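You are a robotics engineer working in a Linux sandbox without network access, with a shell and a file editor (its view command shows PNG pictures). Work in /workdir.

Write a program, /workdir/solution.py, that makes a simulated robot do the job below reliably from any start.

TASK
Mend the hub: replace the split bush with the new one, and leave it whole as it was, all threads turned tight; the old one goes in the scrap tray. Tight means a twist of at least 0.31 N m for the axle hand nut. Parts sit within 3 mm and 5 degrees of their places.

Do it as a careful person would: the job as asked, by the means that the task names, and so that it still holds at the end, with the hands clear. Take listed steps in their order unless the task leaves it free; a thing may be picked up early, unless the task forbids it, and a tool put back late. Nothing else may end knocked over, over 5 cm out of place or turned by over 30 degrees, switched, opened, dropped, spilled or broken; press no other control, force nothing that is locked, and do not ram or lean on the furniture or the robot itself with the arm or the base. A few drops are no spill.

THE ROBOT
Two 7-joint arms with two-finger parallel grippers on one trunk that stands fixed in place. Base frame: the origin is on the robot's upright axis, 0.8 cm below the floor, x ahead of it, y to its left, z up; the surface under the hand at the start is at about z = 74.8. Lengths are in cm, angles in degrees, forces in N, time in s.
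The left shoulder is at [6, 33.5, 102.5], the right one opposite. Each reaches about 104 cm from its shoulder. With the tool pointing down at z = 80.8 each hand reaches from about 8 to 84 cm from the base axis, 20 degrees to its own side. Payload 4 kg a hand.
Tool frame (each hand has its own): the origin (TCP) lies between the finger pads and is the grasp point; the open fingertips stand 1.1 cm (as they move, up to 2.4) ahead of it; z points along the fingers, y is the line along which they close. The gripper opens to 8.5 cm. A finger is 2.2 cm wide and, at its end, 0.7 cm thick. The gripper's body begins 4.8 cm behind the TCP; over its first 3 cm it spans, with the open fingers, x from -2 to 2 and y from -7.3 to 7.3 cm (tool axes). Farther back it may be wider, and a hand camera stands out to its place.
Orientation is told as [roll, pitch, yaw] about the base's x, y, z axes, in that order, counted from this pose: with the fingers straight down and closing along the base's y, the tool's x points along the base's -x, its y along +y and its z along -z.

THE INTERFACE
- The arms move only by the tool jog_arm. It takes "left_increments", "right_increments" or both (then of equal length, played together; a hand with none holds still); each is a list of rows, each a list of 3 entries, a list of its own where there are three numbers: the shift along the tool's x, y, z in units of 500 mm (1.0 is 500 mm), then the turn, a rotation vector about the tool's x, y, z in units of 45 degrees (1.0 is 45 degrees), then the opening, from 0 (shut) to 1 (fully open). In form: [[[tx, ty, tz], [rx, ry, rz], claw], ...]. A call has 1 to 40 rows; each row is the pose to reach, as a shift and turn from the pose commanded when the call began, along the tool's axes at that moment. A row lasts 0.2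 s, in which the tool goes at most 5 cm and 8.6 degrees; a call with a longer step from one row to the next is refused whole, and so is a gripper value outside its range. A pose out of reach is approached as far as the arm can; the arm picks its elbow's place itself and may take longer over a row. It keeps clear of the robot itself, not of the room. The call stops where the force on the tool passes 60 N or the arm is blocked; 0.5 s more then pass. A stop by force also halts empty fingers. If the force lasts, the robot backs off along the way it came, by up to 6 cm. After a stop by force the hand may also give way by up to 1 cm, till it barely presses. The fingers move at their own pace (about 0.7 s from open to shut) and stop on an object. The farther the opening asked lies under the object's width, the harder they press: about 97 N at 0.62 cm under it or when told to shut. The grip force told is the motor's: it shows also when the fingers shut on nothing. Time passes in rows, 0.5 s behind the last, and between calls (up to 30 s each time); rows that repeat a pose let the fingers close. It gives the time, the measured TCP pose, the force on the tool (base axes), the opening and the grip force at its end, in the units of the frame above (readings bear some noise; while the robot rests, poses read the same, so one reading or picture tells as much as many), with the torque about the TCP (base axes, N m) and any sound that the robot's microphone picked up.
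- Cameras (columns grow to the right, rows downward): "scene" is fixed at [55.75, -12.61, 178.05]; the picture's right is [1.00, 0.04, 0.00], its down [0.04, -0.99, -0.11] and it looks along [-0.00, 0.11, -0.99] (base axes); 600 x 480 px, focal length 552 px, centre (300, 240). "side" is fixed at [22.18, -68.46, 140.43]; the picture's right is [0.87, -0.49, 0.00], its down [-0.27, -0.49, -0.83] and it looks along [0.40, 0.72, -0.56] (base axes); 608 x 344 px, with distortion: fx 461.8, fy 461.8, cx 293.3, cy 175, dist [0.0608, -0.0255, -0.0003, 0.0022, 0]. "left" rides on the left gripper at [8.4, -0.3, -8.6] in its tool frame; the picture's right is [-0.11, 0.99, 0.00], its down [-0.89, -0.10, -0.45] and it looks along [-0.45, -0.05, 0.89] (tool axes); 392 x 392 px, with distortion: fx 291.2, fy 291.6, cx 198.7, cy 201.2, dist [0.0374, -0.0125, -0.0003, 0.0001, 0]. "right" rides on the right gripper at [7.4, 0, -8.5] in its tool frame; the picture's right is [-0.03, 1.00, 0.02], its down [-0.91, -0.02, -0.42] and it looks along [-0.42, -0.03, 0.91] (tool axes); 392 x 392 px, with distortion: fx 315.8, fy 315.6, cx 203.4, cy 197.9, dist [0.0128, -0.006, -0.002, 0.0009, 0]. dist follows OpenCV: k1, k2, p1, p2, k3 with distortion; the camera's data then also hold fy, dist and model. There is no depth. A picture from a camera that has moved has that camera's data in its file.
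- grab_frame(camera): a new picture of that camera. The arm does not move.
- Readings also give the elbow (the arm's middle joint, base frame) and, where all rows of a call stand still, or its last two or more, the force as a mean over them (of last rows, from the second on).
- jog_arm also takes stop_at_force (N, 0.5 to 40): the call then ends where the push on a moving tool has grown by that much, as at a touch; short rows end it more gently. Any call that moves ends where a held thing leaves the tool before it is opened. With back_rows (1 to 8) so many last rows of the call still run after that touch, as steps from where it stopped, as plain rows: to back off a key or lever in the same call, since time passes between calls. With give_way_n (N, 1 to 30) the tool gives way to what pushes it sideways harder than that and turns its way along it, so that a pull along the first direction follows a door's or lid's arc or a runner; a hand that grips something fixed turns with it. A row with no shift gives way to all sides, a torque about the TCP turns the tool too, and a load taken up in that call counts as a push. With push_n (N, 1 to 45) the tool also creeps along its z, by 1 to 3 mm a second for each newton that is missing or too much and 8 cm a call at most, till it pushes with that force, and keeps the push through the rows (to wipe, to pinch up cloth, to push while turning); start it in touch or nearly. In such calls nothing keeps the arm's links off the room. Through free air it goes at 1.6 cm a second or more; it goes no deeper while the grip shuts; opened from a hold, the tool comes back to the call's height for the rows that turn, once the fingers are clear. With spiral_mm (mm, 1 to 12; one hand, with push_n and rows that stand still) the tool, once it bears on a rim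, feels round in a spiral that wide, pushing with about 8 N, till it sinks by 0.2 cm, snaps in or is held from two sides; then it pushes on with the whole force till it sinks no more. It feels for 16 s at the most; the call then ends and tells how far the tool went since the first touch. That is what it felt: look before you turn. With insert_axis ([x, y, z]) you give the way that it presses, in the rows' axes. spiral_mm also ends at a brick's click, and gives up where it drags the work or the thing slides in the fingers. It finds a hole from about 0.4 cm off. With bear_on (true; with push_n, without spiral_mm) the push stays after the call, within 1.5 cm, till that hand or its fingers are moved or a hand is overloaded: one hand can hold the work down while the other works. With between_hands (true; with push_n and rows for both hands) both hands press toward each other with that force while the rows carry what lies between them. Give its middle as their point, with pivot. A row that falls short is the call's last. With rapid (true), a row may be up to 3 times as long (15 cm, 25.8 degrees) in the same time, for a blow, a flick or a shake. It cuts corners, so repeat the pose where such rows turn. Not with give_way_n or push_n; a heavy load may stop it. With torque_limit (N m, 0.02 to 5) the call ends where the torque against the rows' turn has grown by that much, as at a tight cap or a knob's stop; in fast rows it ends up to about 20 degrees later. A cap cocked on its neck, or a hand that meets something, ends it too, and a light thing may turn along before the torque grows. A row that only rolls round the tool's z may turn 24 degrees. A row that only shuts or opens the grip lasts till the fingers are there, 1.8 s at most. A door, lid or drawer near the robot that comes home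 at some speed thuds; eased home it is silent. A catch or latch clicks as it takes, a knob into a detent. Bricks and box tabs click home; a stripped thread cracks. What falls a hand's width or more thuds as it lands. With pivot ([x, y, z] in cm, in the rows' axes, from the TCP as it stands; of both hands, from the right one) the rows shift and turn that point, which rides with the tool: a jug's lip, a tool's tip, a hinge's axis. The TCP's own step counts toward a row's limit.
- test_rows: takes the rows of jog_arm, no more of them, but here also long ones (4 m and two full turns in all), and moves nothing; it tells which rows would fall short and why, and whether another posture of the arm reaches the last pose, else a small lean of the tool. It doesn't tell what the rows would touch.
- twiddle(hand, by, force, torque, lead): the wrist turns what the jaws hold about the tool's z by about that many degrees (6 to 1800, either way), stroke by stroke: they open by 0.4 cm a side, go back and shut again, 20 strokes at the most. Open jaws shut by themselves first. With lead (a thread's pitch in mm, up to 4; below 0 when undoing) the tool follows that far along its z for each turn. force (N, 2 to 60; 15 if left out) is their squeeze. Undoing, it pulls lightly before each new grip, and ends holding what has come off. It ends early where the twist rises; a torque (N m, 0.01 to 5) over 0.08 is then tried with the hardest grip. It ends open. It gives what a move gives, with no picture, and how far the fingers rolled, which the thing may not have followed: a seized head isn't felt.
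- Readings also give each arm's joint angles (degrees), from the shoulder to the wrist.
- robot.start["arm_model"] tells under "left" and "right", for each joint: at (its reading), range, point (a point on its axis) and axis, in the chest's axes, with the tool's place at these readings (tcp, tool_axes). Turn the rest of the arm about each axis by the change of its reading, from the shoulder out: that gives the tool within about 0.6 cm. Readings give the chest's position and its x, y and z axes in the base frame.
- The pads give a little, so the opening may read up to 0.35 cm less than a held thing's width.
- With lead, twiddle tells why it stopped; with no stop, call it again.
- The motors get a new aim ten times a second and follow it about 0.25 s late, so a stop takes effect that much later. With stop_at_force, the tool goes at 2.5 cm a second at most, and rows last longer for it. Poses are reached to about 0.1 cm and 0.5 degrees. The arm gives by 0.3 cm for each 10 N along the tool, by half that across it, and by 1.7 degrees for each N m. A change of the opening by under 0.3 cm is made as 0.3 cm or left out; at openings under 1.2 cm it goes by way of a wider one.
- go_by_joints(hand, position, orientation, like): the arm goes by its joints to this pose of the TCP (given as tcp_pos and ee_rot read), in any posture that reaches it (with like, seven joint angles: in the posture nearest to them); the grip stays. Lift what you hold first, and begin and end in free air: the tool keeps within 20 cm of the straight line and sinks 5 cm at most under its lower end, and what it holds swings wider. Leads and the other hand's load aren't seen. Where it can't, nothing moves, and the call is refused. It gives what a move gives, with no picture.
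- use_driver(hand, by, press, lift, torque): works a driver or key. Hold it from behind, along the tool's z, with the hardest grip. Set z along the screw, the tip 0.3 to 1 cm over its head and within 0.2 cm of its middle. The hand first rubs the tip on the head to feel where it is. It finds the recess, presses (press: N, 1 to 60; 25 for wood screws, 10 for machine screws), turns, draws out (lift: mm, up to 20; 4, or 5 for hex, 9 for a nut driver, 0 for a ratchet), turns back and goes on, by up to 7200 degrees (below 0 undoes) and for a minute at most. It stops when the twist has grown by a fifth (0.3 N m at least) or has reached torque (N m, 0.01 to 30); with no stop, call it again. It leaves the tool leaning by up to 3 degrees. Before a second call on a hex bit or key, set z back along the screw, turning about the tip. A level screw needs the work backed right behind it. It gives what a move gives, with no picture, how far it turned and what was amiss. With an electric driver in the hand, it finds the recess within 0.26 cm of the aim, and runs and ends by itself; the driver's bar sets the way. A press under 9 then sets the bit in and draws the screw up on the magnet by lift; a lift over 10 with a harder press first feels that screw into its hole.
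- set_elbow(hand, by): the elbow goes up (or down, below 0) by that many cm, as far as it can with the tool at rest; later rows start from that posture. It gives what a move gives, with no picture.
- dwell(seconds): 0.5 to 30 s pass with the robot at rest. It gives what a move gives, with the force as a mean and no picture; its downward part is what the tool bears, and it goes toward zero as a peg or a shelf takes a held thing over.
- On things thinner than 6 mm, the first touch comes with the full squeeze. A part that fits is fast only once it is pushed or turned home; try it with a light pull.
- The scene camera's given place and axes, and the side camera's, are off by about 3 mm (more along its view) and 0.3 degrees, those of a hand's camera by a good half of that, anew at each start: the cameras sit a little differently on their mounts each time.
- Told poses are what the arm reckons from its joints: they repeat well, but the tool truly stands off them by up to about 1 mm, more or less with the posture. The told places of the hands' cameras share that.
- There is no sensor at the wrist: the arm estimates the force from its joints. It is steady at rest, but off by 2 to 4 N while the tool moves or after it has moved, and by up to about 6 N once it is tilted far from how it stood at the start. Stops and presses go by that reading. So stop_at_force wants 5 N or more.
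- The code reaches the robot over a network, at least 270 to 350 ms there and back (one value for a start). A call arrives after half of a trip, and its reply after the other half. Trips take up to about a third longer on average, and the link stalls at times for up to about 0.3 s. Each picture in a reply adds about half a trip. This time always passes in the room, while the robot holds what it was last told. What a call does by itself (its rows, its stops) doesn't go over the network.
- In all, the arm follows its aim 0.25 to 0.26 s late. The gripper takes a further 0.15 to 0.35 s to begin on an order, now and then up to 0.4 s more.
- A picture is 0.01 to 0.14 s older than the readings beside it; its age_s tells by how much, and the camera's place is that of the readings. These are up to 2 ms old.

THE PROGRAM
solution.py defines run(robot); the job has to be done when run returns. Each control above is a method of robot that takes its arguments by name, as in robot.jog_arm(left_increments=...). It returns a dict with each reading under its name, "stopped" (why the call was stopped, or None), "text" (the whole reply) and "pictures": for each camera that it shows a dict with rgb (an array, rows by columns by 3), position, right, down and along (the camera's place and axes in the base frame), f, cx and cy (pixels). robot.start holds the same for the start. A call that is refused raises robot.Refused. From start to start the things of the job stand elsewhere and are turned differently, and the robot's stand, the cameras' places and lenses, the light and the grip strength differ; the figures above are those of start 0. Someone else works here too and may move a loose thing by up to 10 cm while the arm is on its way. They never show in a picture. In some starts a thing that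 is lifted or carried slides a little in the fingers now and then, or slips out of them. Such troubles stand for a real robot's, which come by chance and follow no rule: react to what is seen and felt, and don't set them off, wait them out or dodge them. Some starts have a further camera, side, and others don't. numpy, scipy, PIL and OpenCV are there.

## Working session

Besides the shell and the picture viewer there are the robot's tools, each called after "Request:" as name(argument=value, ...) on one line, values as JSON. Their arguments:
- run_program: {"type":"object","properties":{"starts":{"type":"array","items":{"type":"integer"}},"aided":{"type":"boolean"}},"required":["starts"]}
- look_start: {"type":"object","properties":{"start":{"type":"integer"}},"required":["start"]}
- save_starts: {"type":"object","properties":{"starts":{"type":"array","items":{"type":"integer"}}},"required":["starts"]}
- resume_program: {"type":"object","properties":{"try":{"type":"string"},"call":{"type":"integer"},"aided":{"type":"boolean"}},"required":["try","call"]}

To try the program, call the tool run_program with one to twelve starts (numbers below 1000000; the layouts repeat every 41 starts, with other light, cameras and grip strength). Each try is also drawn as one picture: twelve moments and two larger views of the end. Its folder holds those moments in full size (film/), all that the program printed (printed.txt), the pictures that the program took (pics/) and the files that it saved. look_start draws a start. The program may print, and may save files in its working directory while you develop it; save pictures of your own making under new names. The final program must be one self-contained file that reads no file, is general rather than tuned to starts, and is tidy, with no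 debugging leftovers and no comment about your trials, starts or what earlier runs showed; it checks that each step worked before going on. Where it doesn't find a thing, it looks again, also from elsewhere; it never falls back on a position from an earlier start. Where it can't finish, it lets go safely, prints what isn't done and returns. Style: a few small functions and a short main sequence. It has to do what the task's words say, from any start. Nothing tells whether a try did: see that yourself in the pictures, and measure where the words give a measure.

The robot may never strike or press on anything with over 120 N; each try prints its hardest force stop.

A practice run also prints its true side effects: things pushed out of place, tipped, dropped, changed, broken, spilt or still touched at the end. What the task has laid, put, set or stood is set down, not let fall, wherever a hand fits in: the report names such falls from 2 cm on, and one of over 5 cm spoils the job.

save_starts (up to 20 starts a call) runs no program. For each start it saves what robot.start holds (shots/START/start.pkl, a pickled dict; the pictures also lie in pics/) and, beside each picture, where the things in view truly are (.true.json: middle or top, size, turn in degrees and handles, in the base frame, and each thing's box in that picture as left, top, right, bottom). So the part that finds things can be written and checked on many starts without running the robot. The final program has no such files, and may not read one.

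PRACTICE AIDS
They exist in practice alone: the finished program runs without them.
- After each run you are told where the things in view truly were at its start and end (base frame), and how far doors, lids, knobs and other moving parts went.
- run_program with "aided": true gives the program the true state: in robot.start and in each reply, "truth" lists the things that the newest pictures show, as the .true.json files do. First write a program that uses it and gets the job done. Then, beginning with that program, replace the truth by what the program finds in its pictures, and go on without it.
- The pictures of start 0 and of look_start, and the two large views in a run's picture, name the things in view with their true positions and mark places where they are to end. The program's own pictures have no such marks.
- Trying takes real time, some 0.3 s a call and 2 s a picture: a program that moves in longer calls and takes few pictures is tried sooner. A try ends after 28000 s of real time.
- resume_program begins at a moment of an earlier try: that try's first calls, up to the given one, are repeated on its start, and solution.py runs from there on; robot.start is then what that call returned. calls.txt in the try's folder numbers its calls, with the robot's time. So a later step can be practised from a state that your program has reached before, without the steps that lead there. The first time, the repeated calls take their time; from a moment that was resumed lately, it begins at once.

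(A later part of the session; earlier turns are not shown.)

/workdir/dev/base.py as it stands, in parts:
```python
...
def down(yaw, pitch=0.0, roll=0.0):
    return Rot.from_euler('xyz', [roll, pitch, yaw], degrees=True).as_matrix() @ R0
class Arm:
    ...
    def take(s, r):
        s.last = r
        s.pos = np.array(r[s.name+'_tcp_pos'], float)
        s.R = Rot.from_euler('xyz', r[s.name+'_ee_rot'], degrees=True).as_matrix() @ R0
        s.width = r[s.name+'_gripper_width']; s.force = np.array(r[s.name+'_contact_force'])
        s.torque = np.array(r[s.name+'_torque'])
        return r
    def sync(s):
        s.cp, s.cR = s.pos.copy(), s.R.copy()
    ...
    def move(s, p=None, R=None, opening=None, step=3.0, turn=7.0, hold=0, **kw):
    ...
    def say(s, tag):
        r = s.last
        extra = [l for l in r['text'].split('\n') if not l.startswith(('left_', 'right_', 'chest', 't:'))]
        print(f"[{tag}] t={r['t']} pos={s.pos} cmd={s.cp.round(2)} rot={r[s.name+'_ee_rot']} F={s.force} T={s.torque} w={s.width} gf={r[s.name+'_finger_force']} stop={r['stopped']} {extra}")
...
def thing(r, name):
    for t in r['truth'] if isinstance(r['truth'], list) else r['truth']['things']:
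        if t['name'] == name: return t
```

Request:
run_program(starts=[0], aided=true)

```text
start 0: the program ran to its end; ended at 16 s after 12 calls; force stops 0; side effects: none; picture: runs/003_start0/film.png
truly, at the start (base frame, cm): bush middle [48.7, 7.1, 76.1], turned -82.0 degrees; pinned sprocket middle [55.4, -8.0, 80.9], turned -93.0 degrees; axle spacer middle [55.5, -7.9, 83.9], turned -93.0 degrees; axle hand nut middle [55.5, -7.9, 85.7], turned -24.0 degrees; cush scrap top [61.6, 7.8, 75.2], turned 85.0 degrees; scrap tray middle [61.6, 7.8, 76.3], turned 85.0 degrees; rear hub leaflet middle [84.4, -16.3, 88.5], turned -95.0 degrees
truly, at the end (base frame, cm): bush middle [51.4, -7.7, 78.9], turned -93.0 degrees; bush middle [48.7, 7.1, 76.1], turned -82.0 degrees; pinned sprocket middle [55.4, -8.0, 80.9], turned -93.0 degrees; axle spacer middle [55.5, -7.9, 83.9], turned -93.0 degrees; axle hand nut middle [55.5, -7.9, 85.7], turned -24.0 degrees; cush scrap top [61.6, 7.8, 75.2], turned 85.0 degrees; scrap tray middle [61.6, 7.8, 76.3], turned 85.0 degrees; rear hub leaflet middle [84.4, -16.3, 88.5], turned -95.0 degrees
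tcp_pos', 'left_ee_rot', 'left_contact_force', 'left_torque', 'left_gripper_width', 'left_finger_force', 'left_joint angles', 'left_elbow', 'right_tcp_pos', 'right_ee_rot', 'right_contact_force', 'right_torque', 'right_gripper_width', 'right_finger_force', 'right_joint angles', 'right_elbow', "right joints allow a turn about the tool's z of", 'chest position', 'chest axes', 'truth', 'pictures']) []
[b] t=5.1 pos=[ 73.06  -6.17 102.24] cmd=[ 73.01  -6.17 102.28] rot=[-0.3, -27.8, -4.8] F=[ 1.2 -1.4 -0.5] T=[ 0.3  -0.16 -0.01] w=8.52 gf=0.0 stop=None ["right joints allow a turn about the tool's z of: [340.0, -50.0]"]
[c] t=7.9 pos=[53.53 -7.24 97.17] cmd=[53.57 -7.19 97.23] rot=[-0.2, -0.2, -0.2] F=[1.7 1.4 1.2] T=[-0.13  0.25  0.12] w=8.52 gf=0.1 stop=None ["right joints allow a turn about the tool's z of: [360.0, -60.0]"]
[d] t=9.8 pos=[54.88 -7.29 92.51] cmd=[54.84 -7.28 92.52] rot=[-0.2, -0.1, -0.2] F=[ 0.7 -0.4  1.5] T=[0.06 0.11 0.05] w=8.52 gf=0.6 stop=None ["right joints allow a turn about the tool's z of: [360.0, -60.0]"]
[e] t=11.9 pos=[47.63 -7.11 96.01] cmd=[47.62 -7.1  96.  ] rot=[0.2, -20.0, -0.3] F=[ 1.6  0.  -0.6] T=[ 0.1   0.18 -0.15] w=8.52 gf=0.1 stop=None ["right joints allow a turn about the tool's z of: [360.0, -90.0]"]
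[f] t=15.3 pos=[ 44.5  -11.15  90.19] cmd=[ 44.53 -11.07  90.18] rot=[-0.1, -45.2, 19.9] F=[ 1.6 -0.6 -0.8] T=[-0.05 -0.01  0.11] w=8.52 gf=0.1 stop=None ["right joints allow a turn about the tool's z of: [240.0, -180.0]"]
[{'name': 'bush', 'centre': [51.4, -7.7, 78.9], 'size': [2.6, 2.5, 2.6], 'yaw': -93.0, 'tilt': 0, 'foot_top_z': [77.6, 80.2]}, {'name': 'bush', 'centre': [48.7, 7.1, 76.1], 'size': [2.6, 2.5, 2.6], 'yaw': -82.0, 'tilt': 0, 'foot_top_z': [74.8, 77.4]}, {'name': 'pinned sprocket', 'centre': [55.4, -8.0, 80.9], 'size': [18.1, 18.2, 4.6], 'yaw': -93.0, 'tilt': 0, 'foot_top_z': [78.6, 83.2]}, {'name': 'axle spacer', 'centre': [55.5, -7.9, 83.9], 'size': [3.2, 3.0, 1.4], 'yaw': -93.0, 'tilt': 0, 'foot_top_z': [83.2, 84.6]}, {'name': 'axle hand nut', 'centre': [55.5, -7.9, 85.7], 'size': [4.2, 4.2, 1.7], 'yaw': -24.0, 'tilt': 0, 'foot_top_z': [84.8, 86.5]}, {'name': 'cush scrap', 'top': [61.6, 7.8, 75.2], 'size': [8.9, 11.8], 'yaw': 85.0}, {'name': 'scrap tray', 'centre': [61.6, 7.8, 76.3], 'size': [9.4, 12.3, 2.9], 'yaw': 85.0, 'tilt': 0, 'foot_top_z': [74.8, 77.7]}, {'name': 'rear hub leaflet', 'centre': [84.4, -16.3, 88.5], 'size': [43.4, 19.9, 27.4], 'yaw': -95.0, 'tilt': 0, 'foot_top_z': [74.8, 102.2]}]
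```

```bash
cd /workdir; ls -R runs/003_start0; cat runs/003_start0/calls.txt; cat > dev/mont.py <<'E'
import sys,cv2,numpy as np
out,cols,scale=sys.argv[1],int(sys.argv[2]),float(sys.argv[3])
ims=[cv2.imread(f) for f in sys.argv[4:]]
ims=[cv2.resize(i,None,fx=scale,fy=scale,interpolation=cv2.INTER_CUBIC if scale>1 else cv2.INTER_AREA) for i in ims]
h=max(i.shape[0] for i in ims);w=max(i.shape[1] for i in ims)
rows=-(-len(ims)//cols)
M=np.zeros((rows*h,cols*w,3),np.uint8)
for k,i in enumerate(ims):
    M[k//cols*h:k//cols*h+i.shape[0],k%cols*w:k%cols*w+i.shape[1]]=i
cv2.imwrite(out,M)
E
python3 dev/mont.py pics/a.png 3 1.6 runs/003_start0/pics/0*[1-9]*_right.png
```

```text
runs/003_start0:
calls.txt
film
film.png
pics
printed.txt
solution.py

runs/003_start0/film:
00_0s.png
01_0s.png
02_5s.png
03_5s.png
04_5s.png
05_10s.png
06_10s.png
07_15s.png
08_15s.png
09_15s.png
10_16s.png
11_16s.png

runs/003_start0/pics:
000_left.json
000_left.png
000_right.json
000_right.png
000_scene.json
000_scene.png
000_side.json
000_side.png
002_right.json
002_right.png
005_right.json
005_right.png
007_right.json
007_right.png
009_right.json
009_right.png
012_right.json
012_right.png
015_right.json
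015_right.png
1 2.5 s jog_arm
2 2.9 s grab_frame
3 5.1 s jog_arm
4 5.5 s grab_frame
5 7.9 s jog_arm
6 8.3 s grab_frame
7 9.8 s jog_arm
8 10.2 s grab_frame
9 11.9 s jog_arm
10 12.3 s grab_frame
11 15.3 s jog_arm
12 15.8 s grab_frame
```

View /workdir/pics/a.png

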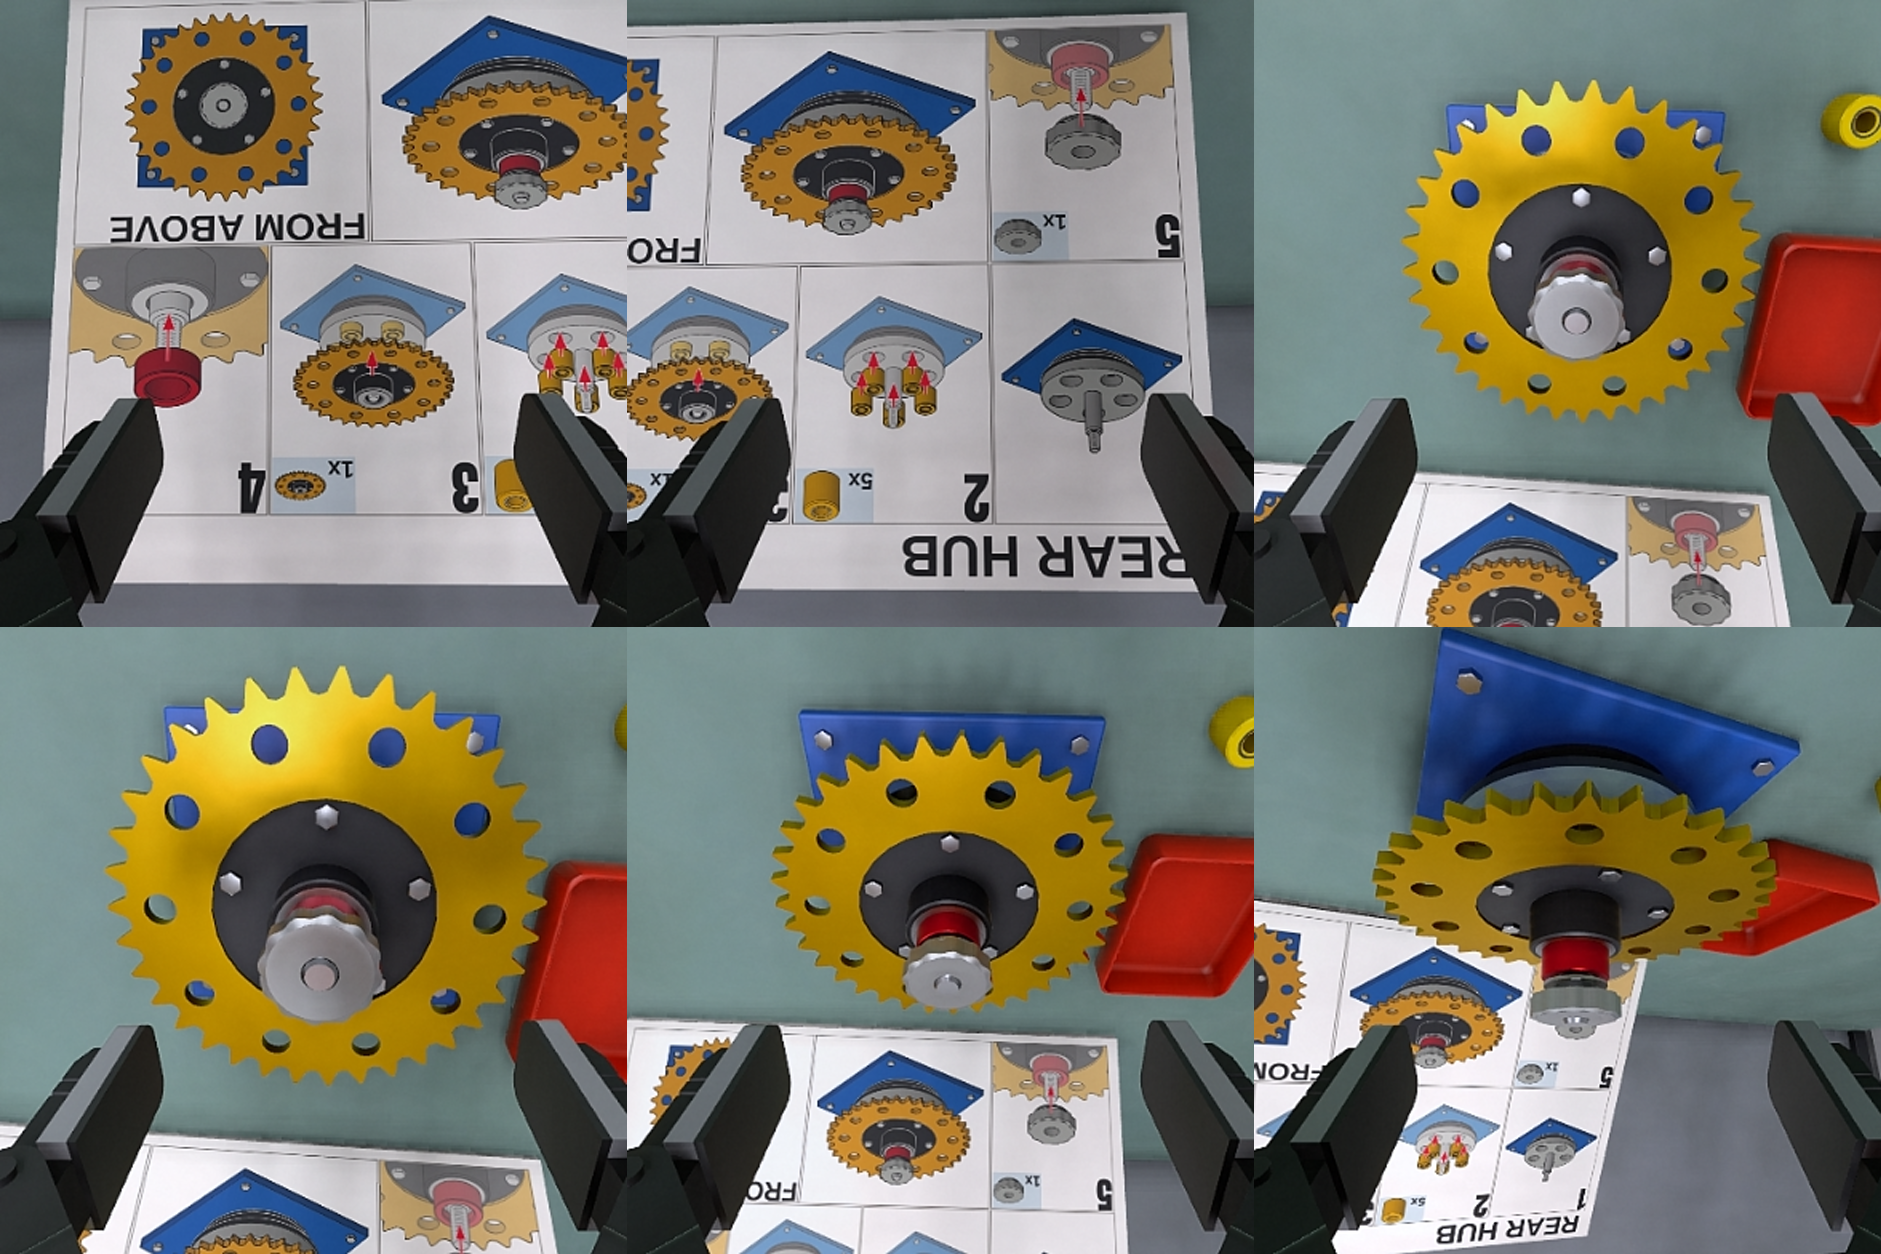

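```bash
cd /workdir; cat > dev/e2.py <<'E'
def show(r):
    for t in r['truth']:
        if 'centre' in t and 'leaflet' not in t['name']: print('    ', t['name'], t['centre'], t['size'], t['yaw'], t['tilt'], t['foot_top_z'])
def run(robot):
    a = Arm(robot, 'right')
    nut = np.array(thing(robot.start, 'axle hand nut')['centre'])
    c = np.array([55.47,-7.9,0])
    a.move(c+[0,0,92], down(0), opening=6)
    a.move(c+[0,0,86.6], step=2, hold=2); a.say('at nut')
    show(robot.grab_frame(camera='right'))
    show(robot.grab_frame(camera='side'))
    for i in range(3):
        r = a.take(robot.twiddle(hand='right', by=-1800, lead=-2.5, force=20)); a.sync(); a.say('tw')
        show(robot.grab_frame(camera='right'))
        if a.width < 4.4: break
E
cat dev/base.py dev/e2.py > solution.py
```

```text
(no output)
```

Request:
run_program(starts=[0], aided=true)

```text
start 0: the program ran to its end; ended at 173 s after 10 calls; force stops 0; side effects: cush nut is still touched; picture: runs/004_start0/film.png
truly, at the start (base frame, cm): bush middle [48.7, 7.1, 76.1], turned -82.0 degrees; pinned sprocket middle [55.4, -8.0, 80.9], turned -93.0 degrees; axle spacer middle [55.5, -7.9, 83.9], turned -93.0 degrees; axle hand nut middle [55.5, -7.9, 85.7], turned -24.0 degrees; cush scrap top [61.6, 7.8, 75.2], turned 85.0 degrees; scrap tray middle [61.6, 7.8, 76.3], turned 85.0 degrees; rear hub leaflet middle [84.4, -16.3, 88.5], turned -95.0 degrees
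truly, at the end (base frame, cm): bush middle [48.7, 7.1, 76.1], turned -82.0 degrees; pinned sprocket middle [55.4, -8.0, 80.9], turned -93.0 degrees; axle spacer middle [55.5, -7.9, 83.9], turned -93.0 degrees; axle hand nut middle [55.5, -8.0, 87.0], turned -161.0 degrees; cush scrap top [61.6, 7.8, 75.2], turned 85.0 degrees; scrap tray middle [61.6, 7.8, 76.3], turned 85.0 degrees; rear hub leaflet middle [84.4, -16.3, 88.5], turned -95.0 degrees
ool's z of: [360.0, -60.0]"]
     bush [48.7, 7.1, 76.1] [2.6, 2.5, 2.6] -82.0 0 [74.8, 77.4]
     pinned sprocket [55.4, -8.0, 80.9] [18.1, 18.2, 4.6] -93.0 0 [78.6, 83.2]
     axle spacer [55.5, -7.9, 83.9] [3.2, 3.0, 1.4] -93.0 0 [83.2, 84.6]
     axle hand nut [55.5, -7.9, 85.7] [4.2, 4.2, 1.7] -24.0 0 [84.8, 86.5]
     scrap tray [61.6, 7.8, 76.3] [9.4, 12.3, 2.9] 85.0 0 [74.8, 77.7]
     bush [48.7, 7.1, 76.1] [2.6, 2.5, 2.6] -82.0 0 [74.8, 77.4]
     pinned sprocket [55.4, -8.0, 80.9] [18.1, 18.2, 4.6] -93.0 0 [78.6, 83.2]
     axle spacer [55.5, -7.9, 83.9] [3.2, 3.0, 1.4] -93.0 0 [83.2, 84.6]
     axle hand nut [55.5, -7.9, 85.7] [4.2, 4.2, 1.7] -24.0 0 [84.8, 86.5]
     scrap tray [61.6, 7.8, 76.3] [9.4, 12.3, 2.9] 85.0 0 [74.8, 77.7]
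[tw] t=77.9 pos=[55.42 -7.88 87.11] cmd=[55.42 -7.88 87.11] rot=[0.8, 0.2, 39.9] F=[-0.1  0.9  0.6] T=[-0.05  0.02  0.04] w=6.09 gf=0.1 stop=None ['fingers rolled: -760.0', 'strokes: 5']
     bush [48.7, 7.1, 76.1] [2.6, 2.5, 2.6] -82.0 0 [74.8, 77.4]
     pinned sprocket [55.4, -8.0, 80.9] [18.1, 18.2, 4.6] -93.0 0 [78.6, 83.2]
     axle spacer [55.5, -7.9, 83.9] [3.2, 3.0, 1.4] -93.0 0 [83.2, 84.6]
     axle hand nut [55.5, -7.9, 86.1] [4.2, 4.2, 1.7] 16.0 0 [85.2, 86.9]
     scrap tray [61.6, 7.8, 76.3] [9.4, 12.3, 2.9] 85.0 0 [74.8, 77.7]
[tw] t=151.8 pos=[55.41 -7.89 87.55] cmd=[55.41 -7.89 87.55] rot=[-0.5, 0.5, 40.1] F=[1.3 0.2 0.9] T=[0.1  0.13 0.08] w=6.09 gf=0.0 stop=None ['fingers rolled: -720.0', 'strokes: 5']
     bush [48.7, 7.1, 76.1] [2.6, 2.5, 2.6] -82.0 0 [74.8, 77.4]
     pinned sprocket [55.4, -8.0, 80.9] [18.1, 18.2, 4.6] -93.0 0 [78.6, 83.2]
     axle spacer [55.5, -7.9, 83.9] [3.2, 3.0, 1.4] -93.0 0 [83.2, 84.6]
     axle hand nut [55.5, -7.9, 86.4] [4.2, 4.2, 1.7] 19.0 0 [85.6, 87.3]
     scrap tray [61.6, 7.8, 76.3] [9.4, 12.3, 2.9] 85.0 0 [74.8, 77.7]
[tw] t=172.8 pos=[55.39 -7.91 88.2 ] cmd=[55.39 -7.91 88.2 ] rot=[-0.4, 0.3, 39.9] F=[ 2.1  1.  -0.3] T=[-0.16  0.35 -0.13] w=4.11 gf=93.0 stop=it has come off its thread and is still held ['fingers rolled: -180.0', 'strokes: 2', 'stopped: it has come off its thread and is still held']
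     bush [48.7, 7.1, 76.1] [2.6, 2.5, 2.6] -82.0 0 [74.8, 77.4]
     pinned sprocket [55.4, -8.0, 80.9] [18.1, 18.2, 4.6] -93.0 0 [78.6, 83.2]
     axle spacer [55.5, -7.9, 83.9] [3.2, 3.0, 1.4] -93.0 0 [83.2, 84.6]
     axle hand nut [55.5, -8.0, 87.0] [4.2, 4.2, 1.7] -161.0 1 [86.1, 87.9]
     scrap tray [61.6, 7.8, 76.3] [9.4, 12.3, 2.9] 85.0 0 [74.8, 77.7]
```

```bash
cd /workdir; d=$(ls -d runs/* | tail -1); cat $d/printed.txt; python3 dev/mont.py pics/a.png 3 1.3 $(ls $d/pics/*.png | grep -v /000_)
```

```text
[at nut] t=4.2 pos=[55.49 -7.93 86.54] cmd=[55.47 -7.9  86.6 ] rot=[0.1, 0.1, 0.0] F=[0.9 0.6 0.9] T=[-0.07  0.29  0.12] w=6.04 gf=0.1 stop=None ["right joints allow a turn about the tool's z of: [360.0, -60.0]"]
     bush [48.7, 7.1, 76.1] [2.6, 2.5, 2.6] -82.0 0 [74.8, 77.4]
     pinned sprocket [55.4, -8.0, 80.9] [18.1, 18.2, 4.6] -93.0 0 [78.6, 83.2]
     axle spacer [55.5, -7.9, 83.9] [3.2, 3.0, 1.4] -93.0 0 [83.2, 84.6]
     axle hand nut [55.5, -7.9, 85.7] [4.2, 4.2, 1.7] -24.0 0 [84.8, 86.5]
     scrap tray [61.6, 7.8, 76.3] [9.4, 12.3, 2.9] 85.0 0 [74.8, 77.7]
     bush [48.7, 7.1, 76.1] [2.6, 2.5, 2.6] -82.0 0 [74.8, 77.4]
     pinned sprocket [55.4, -8.0, 80.9] [18.1, 18.2, 4.6] -93.0 0 [78.6, 83.2]
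     axle spacer [55.5, -7.9, 83.9] [3.2, 3.0, 1.4] -93.0 0 [83.2, 84.6]
     axle hand nut [55.5, -7.9, 85.7] [4.2, 4.2, 1.7] -24.0 0 [84.8, 86.5]
     scrap tray [61.6, 7.8, 76.3] [9.4, 12.3, 2.9] 85.0 0 [74.8, 77.7]
[tw] t=77.9 pos=[55.42 -7.88 87.11] cmd=[55.42 -7.88 87.11] rot=[0.8, 0.2, 39.9] F=[-0.1  0.9  0.6] T=[-0.05  0.02  0.04] w=6.09 gf=0.1 stop=None ['fingers rolled: -760.0', 'strokes: 5']
     bush [48.7, 7.1, 76.1] [2.6, 2.5, 2.6] -82.0 0 [74.8, 77.4]
     pinned sprocket [55.4, -8.0, 80.9] [18.1, 18.2, 4.6] -93.0 0 [78.6, 83.2]
     axle spacer [55.5, -7.9, 83.9] [3.2, 3.0, 1.4] -93.0 0 [83.2, 84.6]
     axle hand nut [55.5, -7.9, 86.1] [4.2, 4.2, 1.7] 16.0 0 [85.2, 86.9]
     scrap tray [61.6, 7.8, 76.3] [9.4, 12.3, 2.9] 85.0 0 [74.8, 77.7]
[tw] t=151.8 pos=[55.41 -7.89 87.55] cmd=[55.41 -7.89 87.55] rot=[-0.5, 0.5, 40.1] F=[1.3 0.2 0.9] T=[0.1  0.13 0.08] w=6.09 gf=0.0 stop=None ['fingers rolled: -720.0', 'strokes: 5']
     bush [48.7, 7.1, 76.1] [2.6, 2.5, 2.6] -82.0 0 [74.8, 77.4]
     pinned sprocket [55.4, -8.0, 80.9] [18.1, 18.2, 4.6] -93.0 0 [78.6, 83.2]
     axle spacer [55.5, -7.9, 83.9] [3.2, 3.0, 1.4] -93.0 0 [83.2, 84.6]
     axle hand nut [55.5, -7.9, 86.4] [4.2, 4.2, 1.7] 19.0 0 [85.6, 87.3]
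     scrap tray [61.6, 7.8, 76.3] [9.4, 12.3, 2.9] 85.0 0 [74.8, 77.7]
[tw] t=172.8 pos=[55.39 -7.91 88.2 ] cmd=[55.39 -7.91 88.2 ] rot=[-0.4, 0.3, 39.9] F=[ 2.1  1.  -0.3] T=[-0.16  0.35 -0.13] w=4.11 gf=93.0 stop=it has come off its thread and is still held ['fingers rolled: -180.0', 'strokes: 2', 'stopped: it has come off its thread and is still held']
     bush [48.7, 7.1, 76.1] [2.6, 2.5, 2.6] -82.0 0 [74.8, 77.4]
     pinned sprocket [55.4, -8.0, 80.9] [18.1, 18.2, 4.6] -93.0 0 [78.6, 83.2]
     axle spacer [55.5, -7.9, 83.9] [3.2, 3.0, 1.4] -93.0 0 [83.2, 84.6]
     axle hand nut [55.5, -8.0, 87.0] [4.2, 4.2, 1.7] -161.0 1 [86.1, 87.9]
     scrap tray [61.6, 7.8, 76.3] [9.4, 12.3, 2.9] 85.0 0 [74.8, 77.7]
```

View /workdir/pics/a.png

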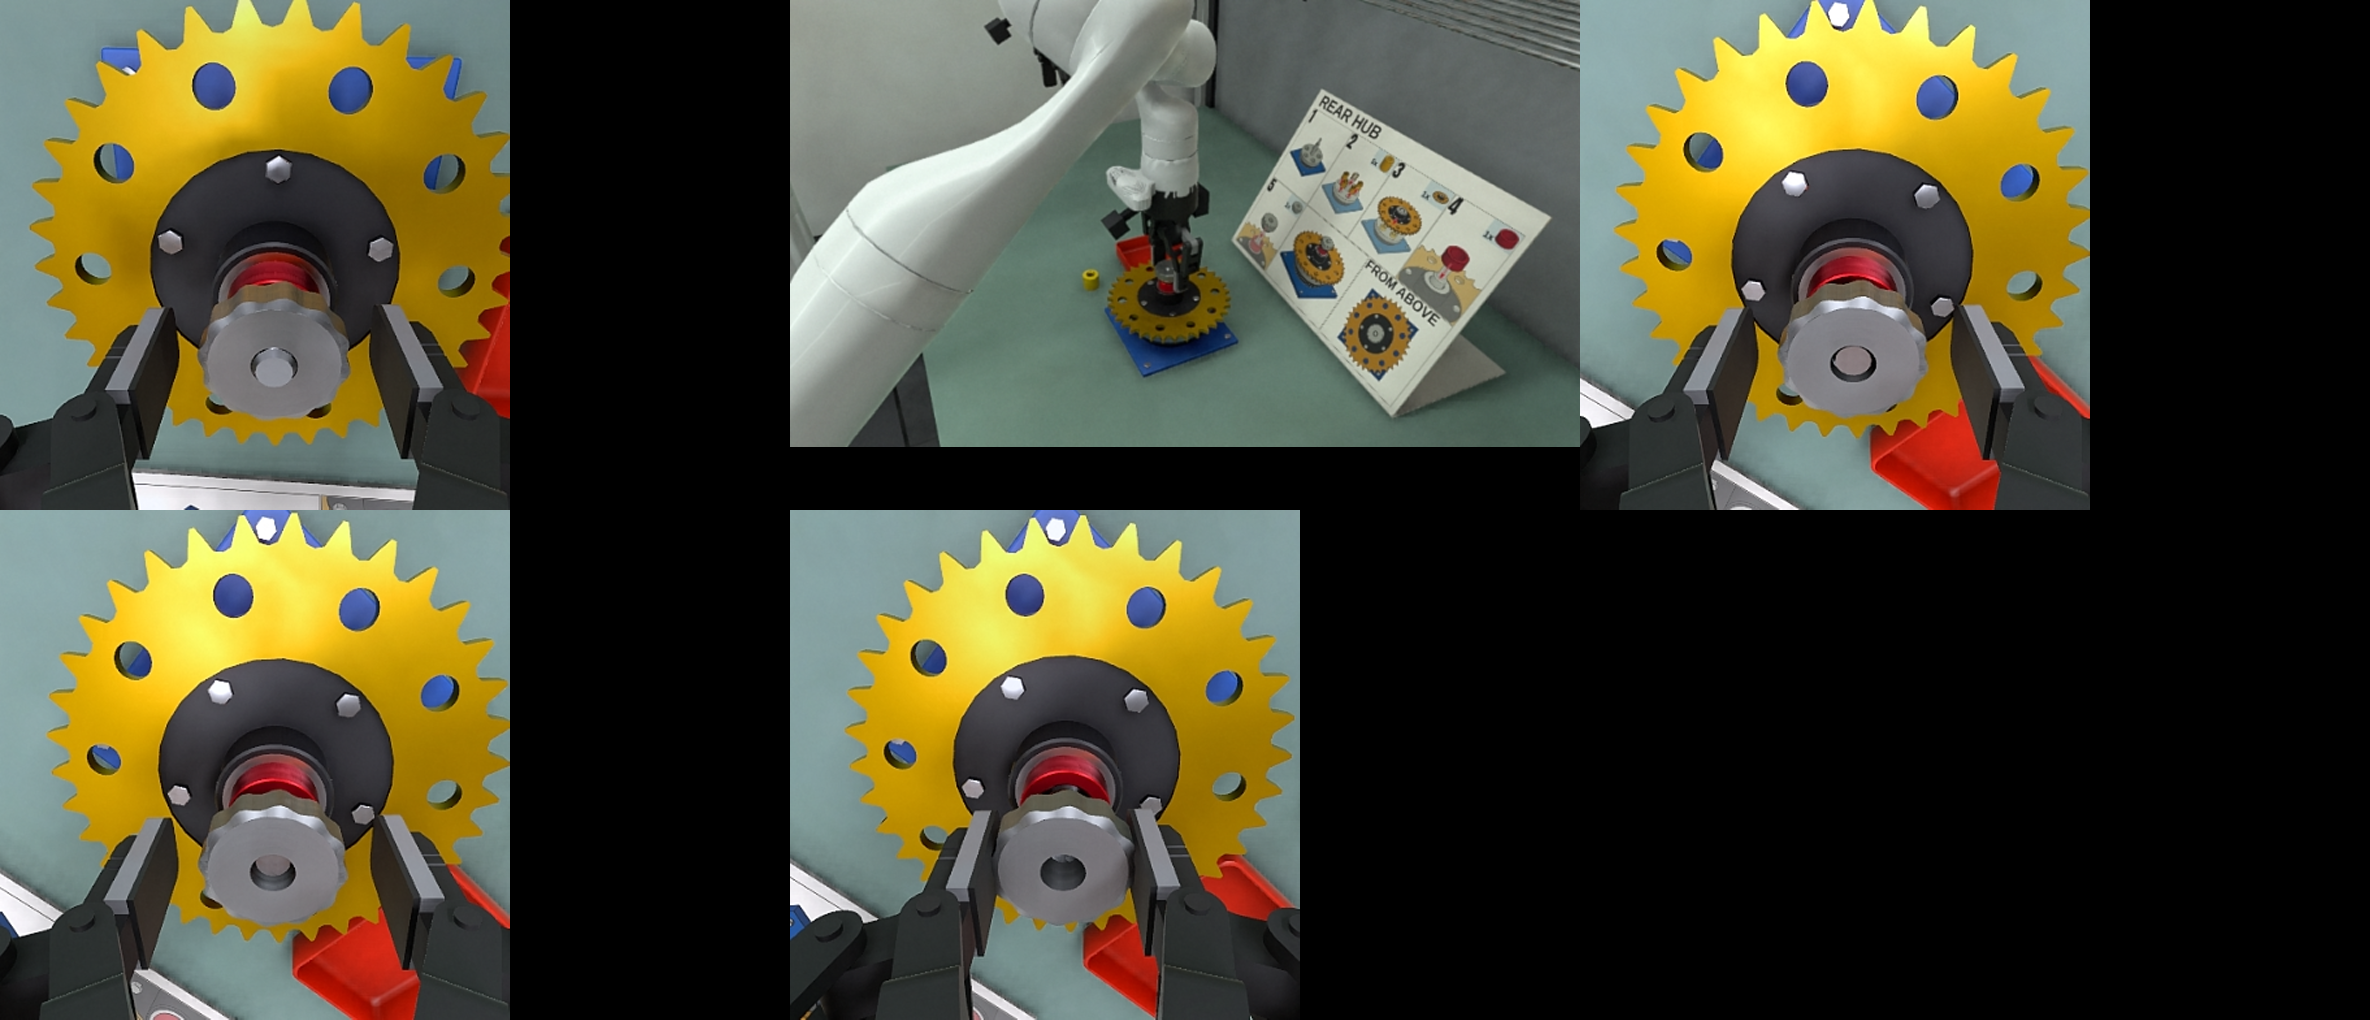

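```bash
cd /workdir; cat >> dev/base.py <<'E'
def show(r):
    for t in r['truth']:
        if 'centre' in t and 'leaflet' not in t['name'] and 'tray' not in t['name']: print('    ', t['name'], t['centre'], t['size'], t['yaw'], t['tilt'], t['foot_top_z'])
E
cat > dev/e3.py <<'E'
def run(robot):
    a = Arm(robot, 'right'); a.claw = 0
    c = np.array([55.47,-7.9,0])
    a.move(a.cp+[0,0,4], step=1); a.say('lift')
    a.move([42,-20,92], down(0)); a.move([42,-20,78.5])
    a.move([42,-20,75.5], step=0.2, stop_at_force=6); a.say('nut down')
    a.move(opening=6, hold=2); a.move([42,-20,92]); show(robot.grab_frame(camera='right'))
    a.move(c+[0,0,92], opening=5); show(robot.grab_frame(camera='right'))
    a.move(c+[0,0,85.8], step=2); a.move(opening=0, hold=2); a.say('spacer')
    show(robot.grab_frame(camera='right'))
    a.move(c+[0,0,86.3], step=.5,hold=2); a.say('spacer up')
    a.move(c+[0,0,92], step=1); a.say('spacer up')
    a.move([42,-10,92], down(0)); a.move([42,-10,78.5])
    a.move([42,-10,75.5], step=0.2, stop_at_force=6); a.say('spacer down')
    a.move(opening=6, hold=2); a.move([42,-10,92]); show(robot.grab_frame(camera='right'))
    a.move(c+[0,0,92], opening=6.5); show(robot.grab_frame(camera='right'))
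    a.move(c+[0,0,83.8], step=2); a.move(opening=0, hold=2); a.say('boss')
    show(robot.grab_frame(camera='right'))
    for z in (84.1,84.5,85,86):
        a.move(c+[0,0,z], step=.3,hold=2); a.say('boss up')
    a.move(c+[0,0,94], step=1,hold=2); a.say('boss up')
    show(robot.grab_frame(camera='side'))
    a.move([56,-30,94], down(0)); a.move([56,-30,82])
    a.move([56,-30,78], step=0.2, stop_at_force=8); a.say('sprocket down')
    a.move(opening=8.5, hold=2); a.move([56,-30,94]); show(robot.grab_frame(camera='right'))
    a.move(c+[0,0,92]); show(robot.grab_frame(camera='right'))
    a.move(c+[4,0,90], down(0,15)); show(robot.grab_frame(camera='right'))
    a.move(c+[-4,0,89], down(0,-25)); show(robot.grab_frame(camera='right'))
    a.move(c+[0,0,92], down(0))
E
cat dev/base.py dev/e3.py > solution.py
```

```text
(no output)
```

Request:
resume_program(try="runs/004_start0", call=10, aided=true)

```text
start 0: the program ran to its end; ended at 247 s after 44 calls; force stops 0; side effects: none; picture: runs/005_start0/film.png
truly, at the start (base frame, cm): bush middle [48.7, 7.1, 76.1], turned -82.0 degrees; pinned sprocket middle [55.4, -8.0, 80.9], turned -93.0 degrees; axle spacer middle [55.5, -7.9, 83.9], turned -93.0 degrees; axle hand nut middle [55.5, -7.9, 85.7], turned -24.0 degrees; cush scrap top [61.6, 7.8, 75.2], turned 85.0 degrees; scrap tray middle [61.6, 7.8, 76.3], turned 85.0 degrees; rear hub leaflet middle [84.4, -16.3, 88.5], turned -95.0 degrees
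truly, at the end (base frame, cm): bush middle [51.4, -7.7, 78.9], turned -93.0 degrees; bush middle [54.0, -11.8, 78.9], turned -93.0 degrees; bush middle [58.6, -10.5, 78.9], turned -93.0 degrees; bush middle [58.9, -5.7, 78.9], turned -93.0 degrees; bush middle [48.7, 7.1, 76.1], turned -82.0 degrees; pinned sprocket middle [56.0, -30.3, 77.1], turned -93.0 degrees; axle spacer middle [42.0, -10.0, 75.5], turned -94.0 degrees; axle hand nut middle [42.0, -20.1, 75.7], turned 161.0 degrees; split bush middle [54.4, -4.0, 78.9], turned -93.0 degrees; cush scrap top [61.6, 7.8, 75.2], turned 85.0 degrees; scrap tray middle [61.6, 7.8, 76.3], turned 85.0 degrees; rear hub leaflet middle [84.4, -16.3, 88.5], turned -95.0 degrees
6, 2.5, 2.6] -93.0 0 [77.6, 80.2]
     bush [54.0, -11.8, 78.9] [2.6, 2.5, 2.6] -93.0 0 [77.6, 80.2]
     bush [58.6, -10.5, 78.9] [2.6, 2.5, 2.6] -93.0 0 [77.6, 80.2]
     bush [58.9, -5.7, 78.9] [2.6, 2.5, 2.6] -93.0 0 [77.6, 80.2]
     bush [48.7, 7.1, 76.1] [2.6, 2.5, 2.6] -82.0 0 [74.8, 77.4]
     pinned sprocket [56.0, -30.3, 77.1] [18.1, 18.2, 4.6] -93.0 0 [74.8, 79.4]
     axle spacer [42.0, -10.0, 75.5] [3.2, 3.0, 1.4] -94.0 0 [74.8, 76.2]
     axle hand nut [42.0, -20.1, 75.7] [4.2, 4.2, 1.7] 161.0 0 [74.8, 76.5]
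     split bush [54.4, -4.0, 78.9] [2.6, 2.5, 2.6] -93.0 0 [77.6, 80.2]
     bush [51.4, -7.7, 78.9] [2.6, 2.5, 2.6] -93.0 0 [77.6, 80.2]
     bush [54.0, -11.8, 78.9] [2.6, 2.5, 2.6] -93.0 0 [77.6, 80.2]
     bush [58.6, -10.5, 78.9] [2.6, 2.5, 2.6] -93.0 0 [77.6, 80.2]
     bush [58.9, -5.7, 78.9] [2.6, 2.5, 2.6] -93.0 0 [77.6, 80.2]
     bush [48.7, 7.1, 76.1] [2.6, 2.5, 2.6] -82.0 0 [74.8, 77.4]
     pinned sprocket [56.0, -30.3, 77.1] [18.1, 18.2, 4.6] -93.0 0 [74.8, 79.4]
     axle spacer [42.0, -10.0, 75.5] [3.2, 3.0, 1.4] -94.0 0 [74.8, 76.2]
     axle hand nut [42.0, -20.1, 75.7] [4.2, 4.2, 1.7] 161.0 0 [74.8, 76.5]
     split bush [54.4, -4.0, 78.9] [2.6, 2.5, 2.6] -93.0 0 [77.6, 80.2]
     bush [51.4, -7.7, 78.9] [2.6, 2.5, 2.6] -93.0 0 [77.6, 80.2]
     bush [54.0, -11.8, 78.9] [2.6, 2.5, 2.6] -93.0 0 [77.6, 80.2]
     bush [58.6, -10.5, 78.9] [2.6, 2.5, 2.6] -93.0 0 [77.6, 80.2]
     bush [58.9, -5.7, 78.9] [2.6, 2.5, 2.6] -93.0 0 [77.6, 80.2]
     bush [48.7, 7.1, 76.1] [2.6, 2.5, 2.6] -82.0 0 [74.8, 77.4]
     pinned sprocket [56.0, -30.3, 77.1] [18.1, 18.2, 4.6] -93.0 0 [74.8, 79.4]
     axle spacer [42.0, -10.0, 75.5] [3.2, 3.0, 1.4] -94.0 0 [74.8, 76.2]
     axle hand nut [42.0, -20.1, 75.7] [4.2, 4.2, 1.7] 161.0 0 [74.8, 76.5]
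     split bush [54.4, -4.0, 78.9] [2.6, 2.5, 2.6] -93.0 0 [77.6, 80.2]
     bush [51.4, -7.7, 78.9] [2.6, 2.5, 2.6] -93.0 0 [77.6, 80.2]
     bush [54.0, -11.8, 78.9] [2.6, 2.5, 2.6] -93.0 0 [77.6, 80.2]
     bush [58.6, -10.5, 78.9] [2.6, 2.5, 2.6] -93.0 0 [77.6, 80.2]
     bush [58.9, -5.7, 78.9] [2.6, 2.5, 2.6] -93.0 0 [77.6, 80.2]
     bush [48.7, 7.1, 76.1] [2.6, 2.5, 2.6] -82.0 0 [74.8, 77.4]
     pinned sprocket [56.0, -30.3, 77.1] [18.1, 18.2, 4.6] -93.0 0 [74.8, 79.4]
     axle spacer [42.0, -10.0, 75.5] [3.2, 3.0, 1.4] -94.0 0 [74.8, 76.2]
     axle hand nut [42.0, -20.1, 75.7] [4.2, 4.2, 1.7] 161.0 0 [74.8, 76.5]
     split bush [54.4, -4.0, 78.9] [2.6, 2.5, 2.6] -93.0 0 [77.6, 80.2]
```

```bash
cd /workdir; d=$(ls -d runs/* | tail -1); sed 's/\["right joints.*//' $d/printed.txt; python3 dev/mont.py pics/a.png 4 1.2 $(ls $d/pics/*right.png | grep -v /000_)
```

```text
[lift] t=175.0 pos=[55.39 -7.91 92.22] cmd=[55.4  -7.93 92.19] rot=[-0.4, 0.3, 39.9] F=[-0.4  1.3 -1.4] T=[-0.2  -0.03 -0.13] w=4.11 gf=93.1 stop=None 
[nut down] t=182.0 pos=[ 42.04 -20.02  77.04] cmd=[ 42.04 -20.02  77.04] rot=[0.0, 0.0, 0.3] F=[0.2 0.5 2.7] T=[0.08 0.04 0.2 ] w=4.11 gf=93.4 stop=stopped in row 9 (right hand): the force on the tool changed by as much as was asked; the commanded pose now lies on the row's line, as far along as the tool got 
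     bush [48.7, 7.1, 76.1] [2.6, 2.5, 2.6] -82.0 0 [74.8, 77.4]
     pinned sprocket [55.4, -8.0, 80.9] [18.1, 18.2, 4.6] -93.0 0 [78.6, 83.2]
     axle spacer [55.5, -7.9, 83.9] [3.2, 3.0, 1.4] -93.0 0 [83.2, 84.6]
     axle hand nut [42.0, -20.1, 75.7] [4.2, 4.2, 1.7] 161.0 0 [74.8, 76.5]
     bush [48.7, 7.1, 76.1] [2.6, 2.5, 2.6] -82.0 0 [74.8, 77.4]
     pinned sprocket [55.4, -8.0, 80.9] [18.1, 18.2, 4.6] -93.0 0 [78.6, 83.2]
     axle spacer [55.5, -7.9, 83.9] [3.2, 3.0, 1.4] -93.0 0 [83.2, 84.6]
     axle hand nut [42.0, -20.1, 75.7] [4.2, 4.2, 1.7] 161.0 0 [74.8, 76.5]
[spacer] t=193.3 pos=[55.49 -7.91 85.81] cmd=[55.47 -7.9  85.8 ] rot=[0.0, 0.0, 0.3] F=[0.7 0.3 1.7] T=[-0.08  0.14  0.11] w=3.2 gf=96.9 stop=None 
     bush [48.7, 7.1, 76.1] [2.6, 2.5, 2.6] -82.0 0 [74.8, 77.4]
     pinned sprocket [55.4, -8.1, 80.9] [18.1, 18.2, 4.6] -93.0 0 [78.6, 83.2]
     axle spacer [55.5, -8.0, 83.9] [3.2, 3.0, 1.4] -93.0 0 [83.2, 84.6]
     axle hand nut [42.0, -20.1, 75.7] [4.2, 4.2, 1.7] 161.0 0 [74.8, 76.5]
[spacer up] t=195.3 pos=[55.46 -7.92 86.27] cmd=[55.47 -7.9  86.3 ] rot=[0.0, 0.0, 0.3] F=[0.6 0.1 0.7] T=[-0.03  0.25 -0.02] w=3.2 gf=96.6 stop=None 
[spacer up] t=197.3 pos=[55.51 -7.93 92.01] cmd=[55.47 -7.9  92.  ] rot=[0.0, 0.0, 0.3] F=[ 0.7 -0.1 -0.3] T=[0.15 0.12 0.01] w=3.2 gf=96.5 stop=None 
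[spacer down] t=203.6 pos=[42.03 -9.89 77.41] cmd=[42.03 -9.89 77.41] rot=[-0.1, 0.0, -0.2] F=[ 0.8 -0.2  1.6] T=[0.11 0.22 0.07] w=3.2 gf=96.9 stop=stopped in row 8 (right hand): the force on the tool changed by as much as was asked; the commanded pose now lies on the row's line, as far along as the tool got 
     bush [48.7, 7.1, 76.1] [2.6, 2.5, 2.6] -82.0 0 [74.8, 77.4]
     pinned sprocket [55.4, -8.1, 80.9] [18.1, 18.2, 4.6] -93.0 0 [78.6, 83.2]
     axle spacer [42.0, -10.0, 75.5] [3.2, 3.0, 1.4] -94.0 0 [74.8, 76.2]
     axle hand nut [42.0, -20.1, 75.7] [4.2, 4.2, 1.7] 161.0 0 [74.8, 76.5]
     bush [48.7, 7.1, 76.1] [2.6, 2.5, 2.6] -82.0 0 [74.8, 77.4]
     pinned sprocket [55.4, -8.1, 80.9] [18.1, 18.2, 4.6] -93.0 0 [78.6, 83.2]
     axle spacer [42.0, -10.0, 75.5] [3.2, 3.0, 1.4] -94.0 0 [74.8, 76.2]
     axle hand nut [42.0, -20.1, 75.7] [4.2, 4.2, 1.7] 161.0 0 [74.8, 76.5]
[boss] t=214.3 pos=[55.4  -7.95 83.82] cmd=[55.47 -7.9  83.8 ] rot=[0.1, 0.0, 0.0] F=[2.  1.9 1.4] T=[0.2  0.14 0.04] w=4.4 gf=94.1 stop=None 
     bush [48.7, 7.1, 76.1] [2.6, 2.5, 2.6] -82.0 0 [74.8, 77.4]
     pinned sprocket [55.4, -8.1, 80.9] [18.1, 18.2, 4.6] -93.0 0 [78.6, 83.2]
     axle spacer [42.0, -10.0, 75.5] [3.2, 3.0, 1.4] -94.0 0 [74.8, 76.2]
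     axle hand nut [42.0, -20.1, 75.7] [4.2, 4.2, 1.7] 161.0 0 [74.8, 76.5]
[boss up] t=216.3 pos=[55.4  -7.95 83.82] cmd=[55.47 -7.9  84.1 ] rot=[0.1, 0.0, 0.0] F=[ 3.2  3.  -1.8] T=[0.13 0.22 0.03] w=4.4 gf=93.5 stop=None 
[boss up] t=218.0 pos=[55.4  -7.96 84.15] cmd=[55.47 -7.9  84.5 ] rot=[0.1, 0.2, 0.0] F=[ 0.9  4.7 -5.9] T=[0.03 0.02 0.02] w=4.4 gf=93.5 stop=None 
[boss up] t=219.7 pos=[55.4  -7.93 84.62] cmd=[55.47 -7.9  85.  ] rot=[0.1, 0.2, 0.1] F=[ 0.3  5.4 -5.9] T=[-0.07 -0.05 -0.04] w=4.4 gf=93.8 stop=None 
[boss up] t=221.7 pos=[55.42 -7.94 85.54] cmd=[55.47 -7.9  86.  ] rot=[0.2, 0.1, 0.0] F=[ 2.   5.1 -6.7] T=[-0.11  0.07 -0.12] w=4.4 gf=93.7 stop=None 
[boss up] t=224.5 pos=[55.46 -8.03 93.95] cmd=[55.47 -7.9  94.  ] rot=[0.1, 0.1, 0.0] F=[-0.1  0.9 -5.9] T=[-0.23  0.11  0.07] w=4.4 gf=93.5 stop=None 
     bush [51.4, -7.7, 78.9] [2.6, 2.5, 2.6] -93.0 0 [77.6, 80.2]
     bush [54.0, -11.8, 78.9] [2.6, 2.5, 2.6] -93.0 0 [77.6, 80.2]
     bush [58.6, -10.5, 78.9] [2.6, 2.5, 2.6] -93.0 0 [77.6, 80.2]
     bush [58.9, -5.7, 78.9] [2.6, 2.5, 2.6] -93.0 0 [77.6, 80.2]
     bush [48.7, 7.1, 76.1] [2.6, 2.5, 2.6] -82.0 0 [74.8, 77.4]
     pinned sprocket [55.5, -8.2, 91.1] [18.1, 18.2, 4.6] -93.0 0 [88.8, 93.4]
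     axle spacer [42.0, -10.0, 75.5] [3.2, 3.0, 1.4] -94.0 0 [74.8, 76.2]
     axle hand nut [42.0, -20.1, 75.7] [4.2, 4.2, 1.7] 161.0 0 [74.8, 76.5]
     split bush [54.4, -4.0, 78.9] [2.6, 2.5, 2.6] -93.0 0 [77.6, 80.2]
[sprocket down] t=232.5 pos=[ 56.07 -30.12  80.04] cmd=[ 56.07 -30.12  80.04] rot=[0.1, 0.0, -0.1] F=[ 0.4 -0.2 -0.8] T=[0.02 0.11 0.09] w=4.4 gf=93.8 stop=stopped in row 13 (right hand): the force on the tool changed by as much as was asked; the commanded pose now lies on the row's line, as far along as the tool got 
     bush [51.4, -7.7, 78.9] [2.6, 2.5, 2.6] -93.0 0 [77.6, 80.2]
     bush [54.0, -11.8, 78.9] [2.6, 2.5, 2.6] -93.0 0 [77.6, 80.2]
     bush [58.6, -10.5, 78.9] [2.6, 2.5, 2.6] -93.0 0 [77.6, 80.2]
     bush [58.9, -5.7, 78.9] [2.6, 2.5, 2.6] -93.0 0 [77.6, 80.2]
     bush [48.7, 7.1, 76.1] [2.6, 2.5, 2.6] -82.0 0 [74.8, 77.4]
     pinned sprocket [56.0, -30.3, 77.1] [18.1, 18.2, 4.6] -93.0 0 [74.8, 79.4]
     axle spacer [42.0, -10.0, 75.5] [3.2, 3.0, 1.4] -94.0 0 [74.8, 76.2]
     axle hand nut [42.0, -20.1, 75.7] [4.2, 4.2, 1.7] 161.0 0 [74.8, 76.5]
     split bush [54.4, -4.0, 78.9] [2.6, 2.5, 2.6] -93.0 0 [77.6, 80.2]
     bush [51.4, -7.7, 78.9] [2.6, 2.5, 2.6] -93.0 0 [77.6, 80.2]
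     bush [54.0, -11.8, 78.9] [2.6, 2.5, 2.6] -93.0 0 [77.6, 80.2]
     bush [58.6, -10.5, 78.9] [2.6, 2.5, 2.6] -93.0 0 [77.6, 80.2]
     bush [58.9, -5.7, 78.9] [2.6, 2.5, 2.6] -93.0 0 [77.6, 80.2]
     bush [48.7, 7.1, 76.1] [2.6, 2.5, 2.6] -82.0 0 [74.8, 77.4]
     pinned sprocket [56.0, -30.3, 77.1] [18.1, 18.2, 4.6] -93.0 0 [74.8, 79.4]
     axle spacer [42.0, -10.0, 75.5] [3.2, 3.0, 1.4] -94.0 0 [74.8, 76.2]
     axle hand nut [42.0, -20.1, 75.7] [4.2, 4.2, 1.7] 161.0 0 [74.8, 76.5]
     split bush [54.4, -4.0, 78.9] [2.6, 2.5, 2.6] -93.0 0 [77.6, 80.2]
     bush [51.4, -7.7, 78.9] [2.6, 2.5, 2.6] -93.0 0 [77.6, 80.2]
     bush [54.0, -11.8, 78.9] [2.6, 2.5, 2.6] -93.0 0 [77.6, 80.2]
     bush [58.6, -10.5, 78.9] [2.6, 2.5, 2.6] -93.0 0 [77.6, 80.2]
     bush [58.9, -5.7, 78.9] [2.6, 2.5, 2.6] -93.0 0 [77.6, 80.2]
     bush [48.7, 7.1, 76.1] [2.6, 2.5, 2.6] -82.0 0 [74.8, 77.4]
     pinned sprocket [56.0, -30.3, 77.1] [18.1, 18.2, 4.6] -93.0 0 [74.8, 79.4]
     axle spacer [42.0, -10.0, 75.5] [3.2, 3.0, 1.4] -94.0 0 [74.8, 76.2]
     axle hand nut [42.0, -20.1, 75.7] [4.2, 4.2, 1.7] 161.0 0 [74.8, 76.5]
     split bush [54.4, -4.0, 78.9] [2.6, 2.5, 2.6] -93.0 0 [77.6, 80.2]
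     bush [51.4, -7.7, 78.9] [2.6, 2.5, 2.6] -93.0 0 [77.6, 80.2]
     bush [54.0, -11.8, 78.9] [2.6, 2.5, 2.6] -93.0 0 [77.6, 80.2]
     bush [58.6, -10.5, 78.9] [2.6, 2.5, 2.6] -93.0 0 [77.6, 80.2]
     bush [58.9, -5.7, 78.9] [2.6, 2.5, 2.6] -93.0 0 [77.6, 80.2]
     bush [48.7, 7.1, 76.1] [2.6, 2.5, 2.6] -82.0 0 [74.8, 77.4]
     pinned sprocket [56.0, -30.3, 77.1] [18.1, 18.2, 4.6] -93.0 0 [74.8, 79.4]
     axle spacer [42.0, -10.0, 75.5] [3.2, 3.0, 1.4] -94.0 0 [74.8, 76.2]
     axle hand nut [42.0, -20.1, 75.7] [4.2, 4.2, 1.7] 161.0 0 [74.8, 76.5]
     split bush [54.4, -4.0, 78.9] [2.6, 2.5, 2.6] -93.0 0 [77.6, 80.2]
```

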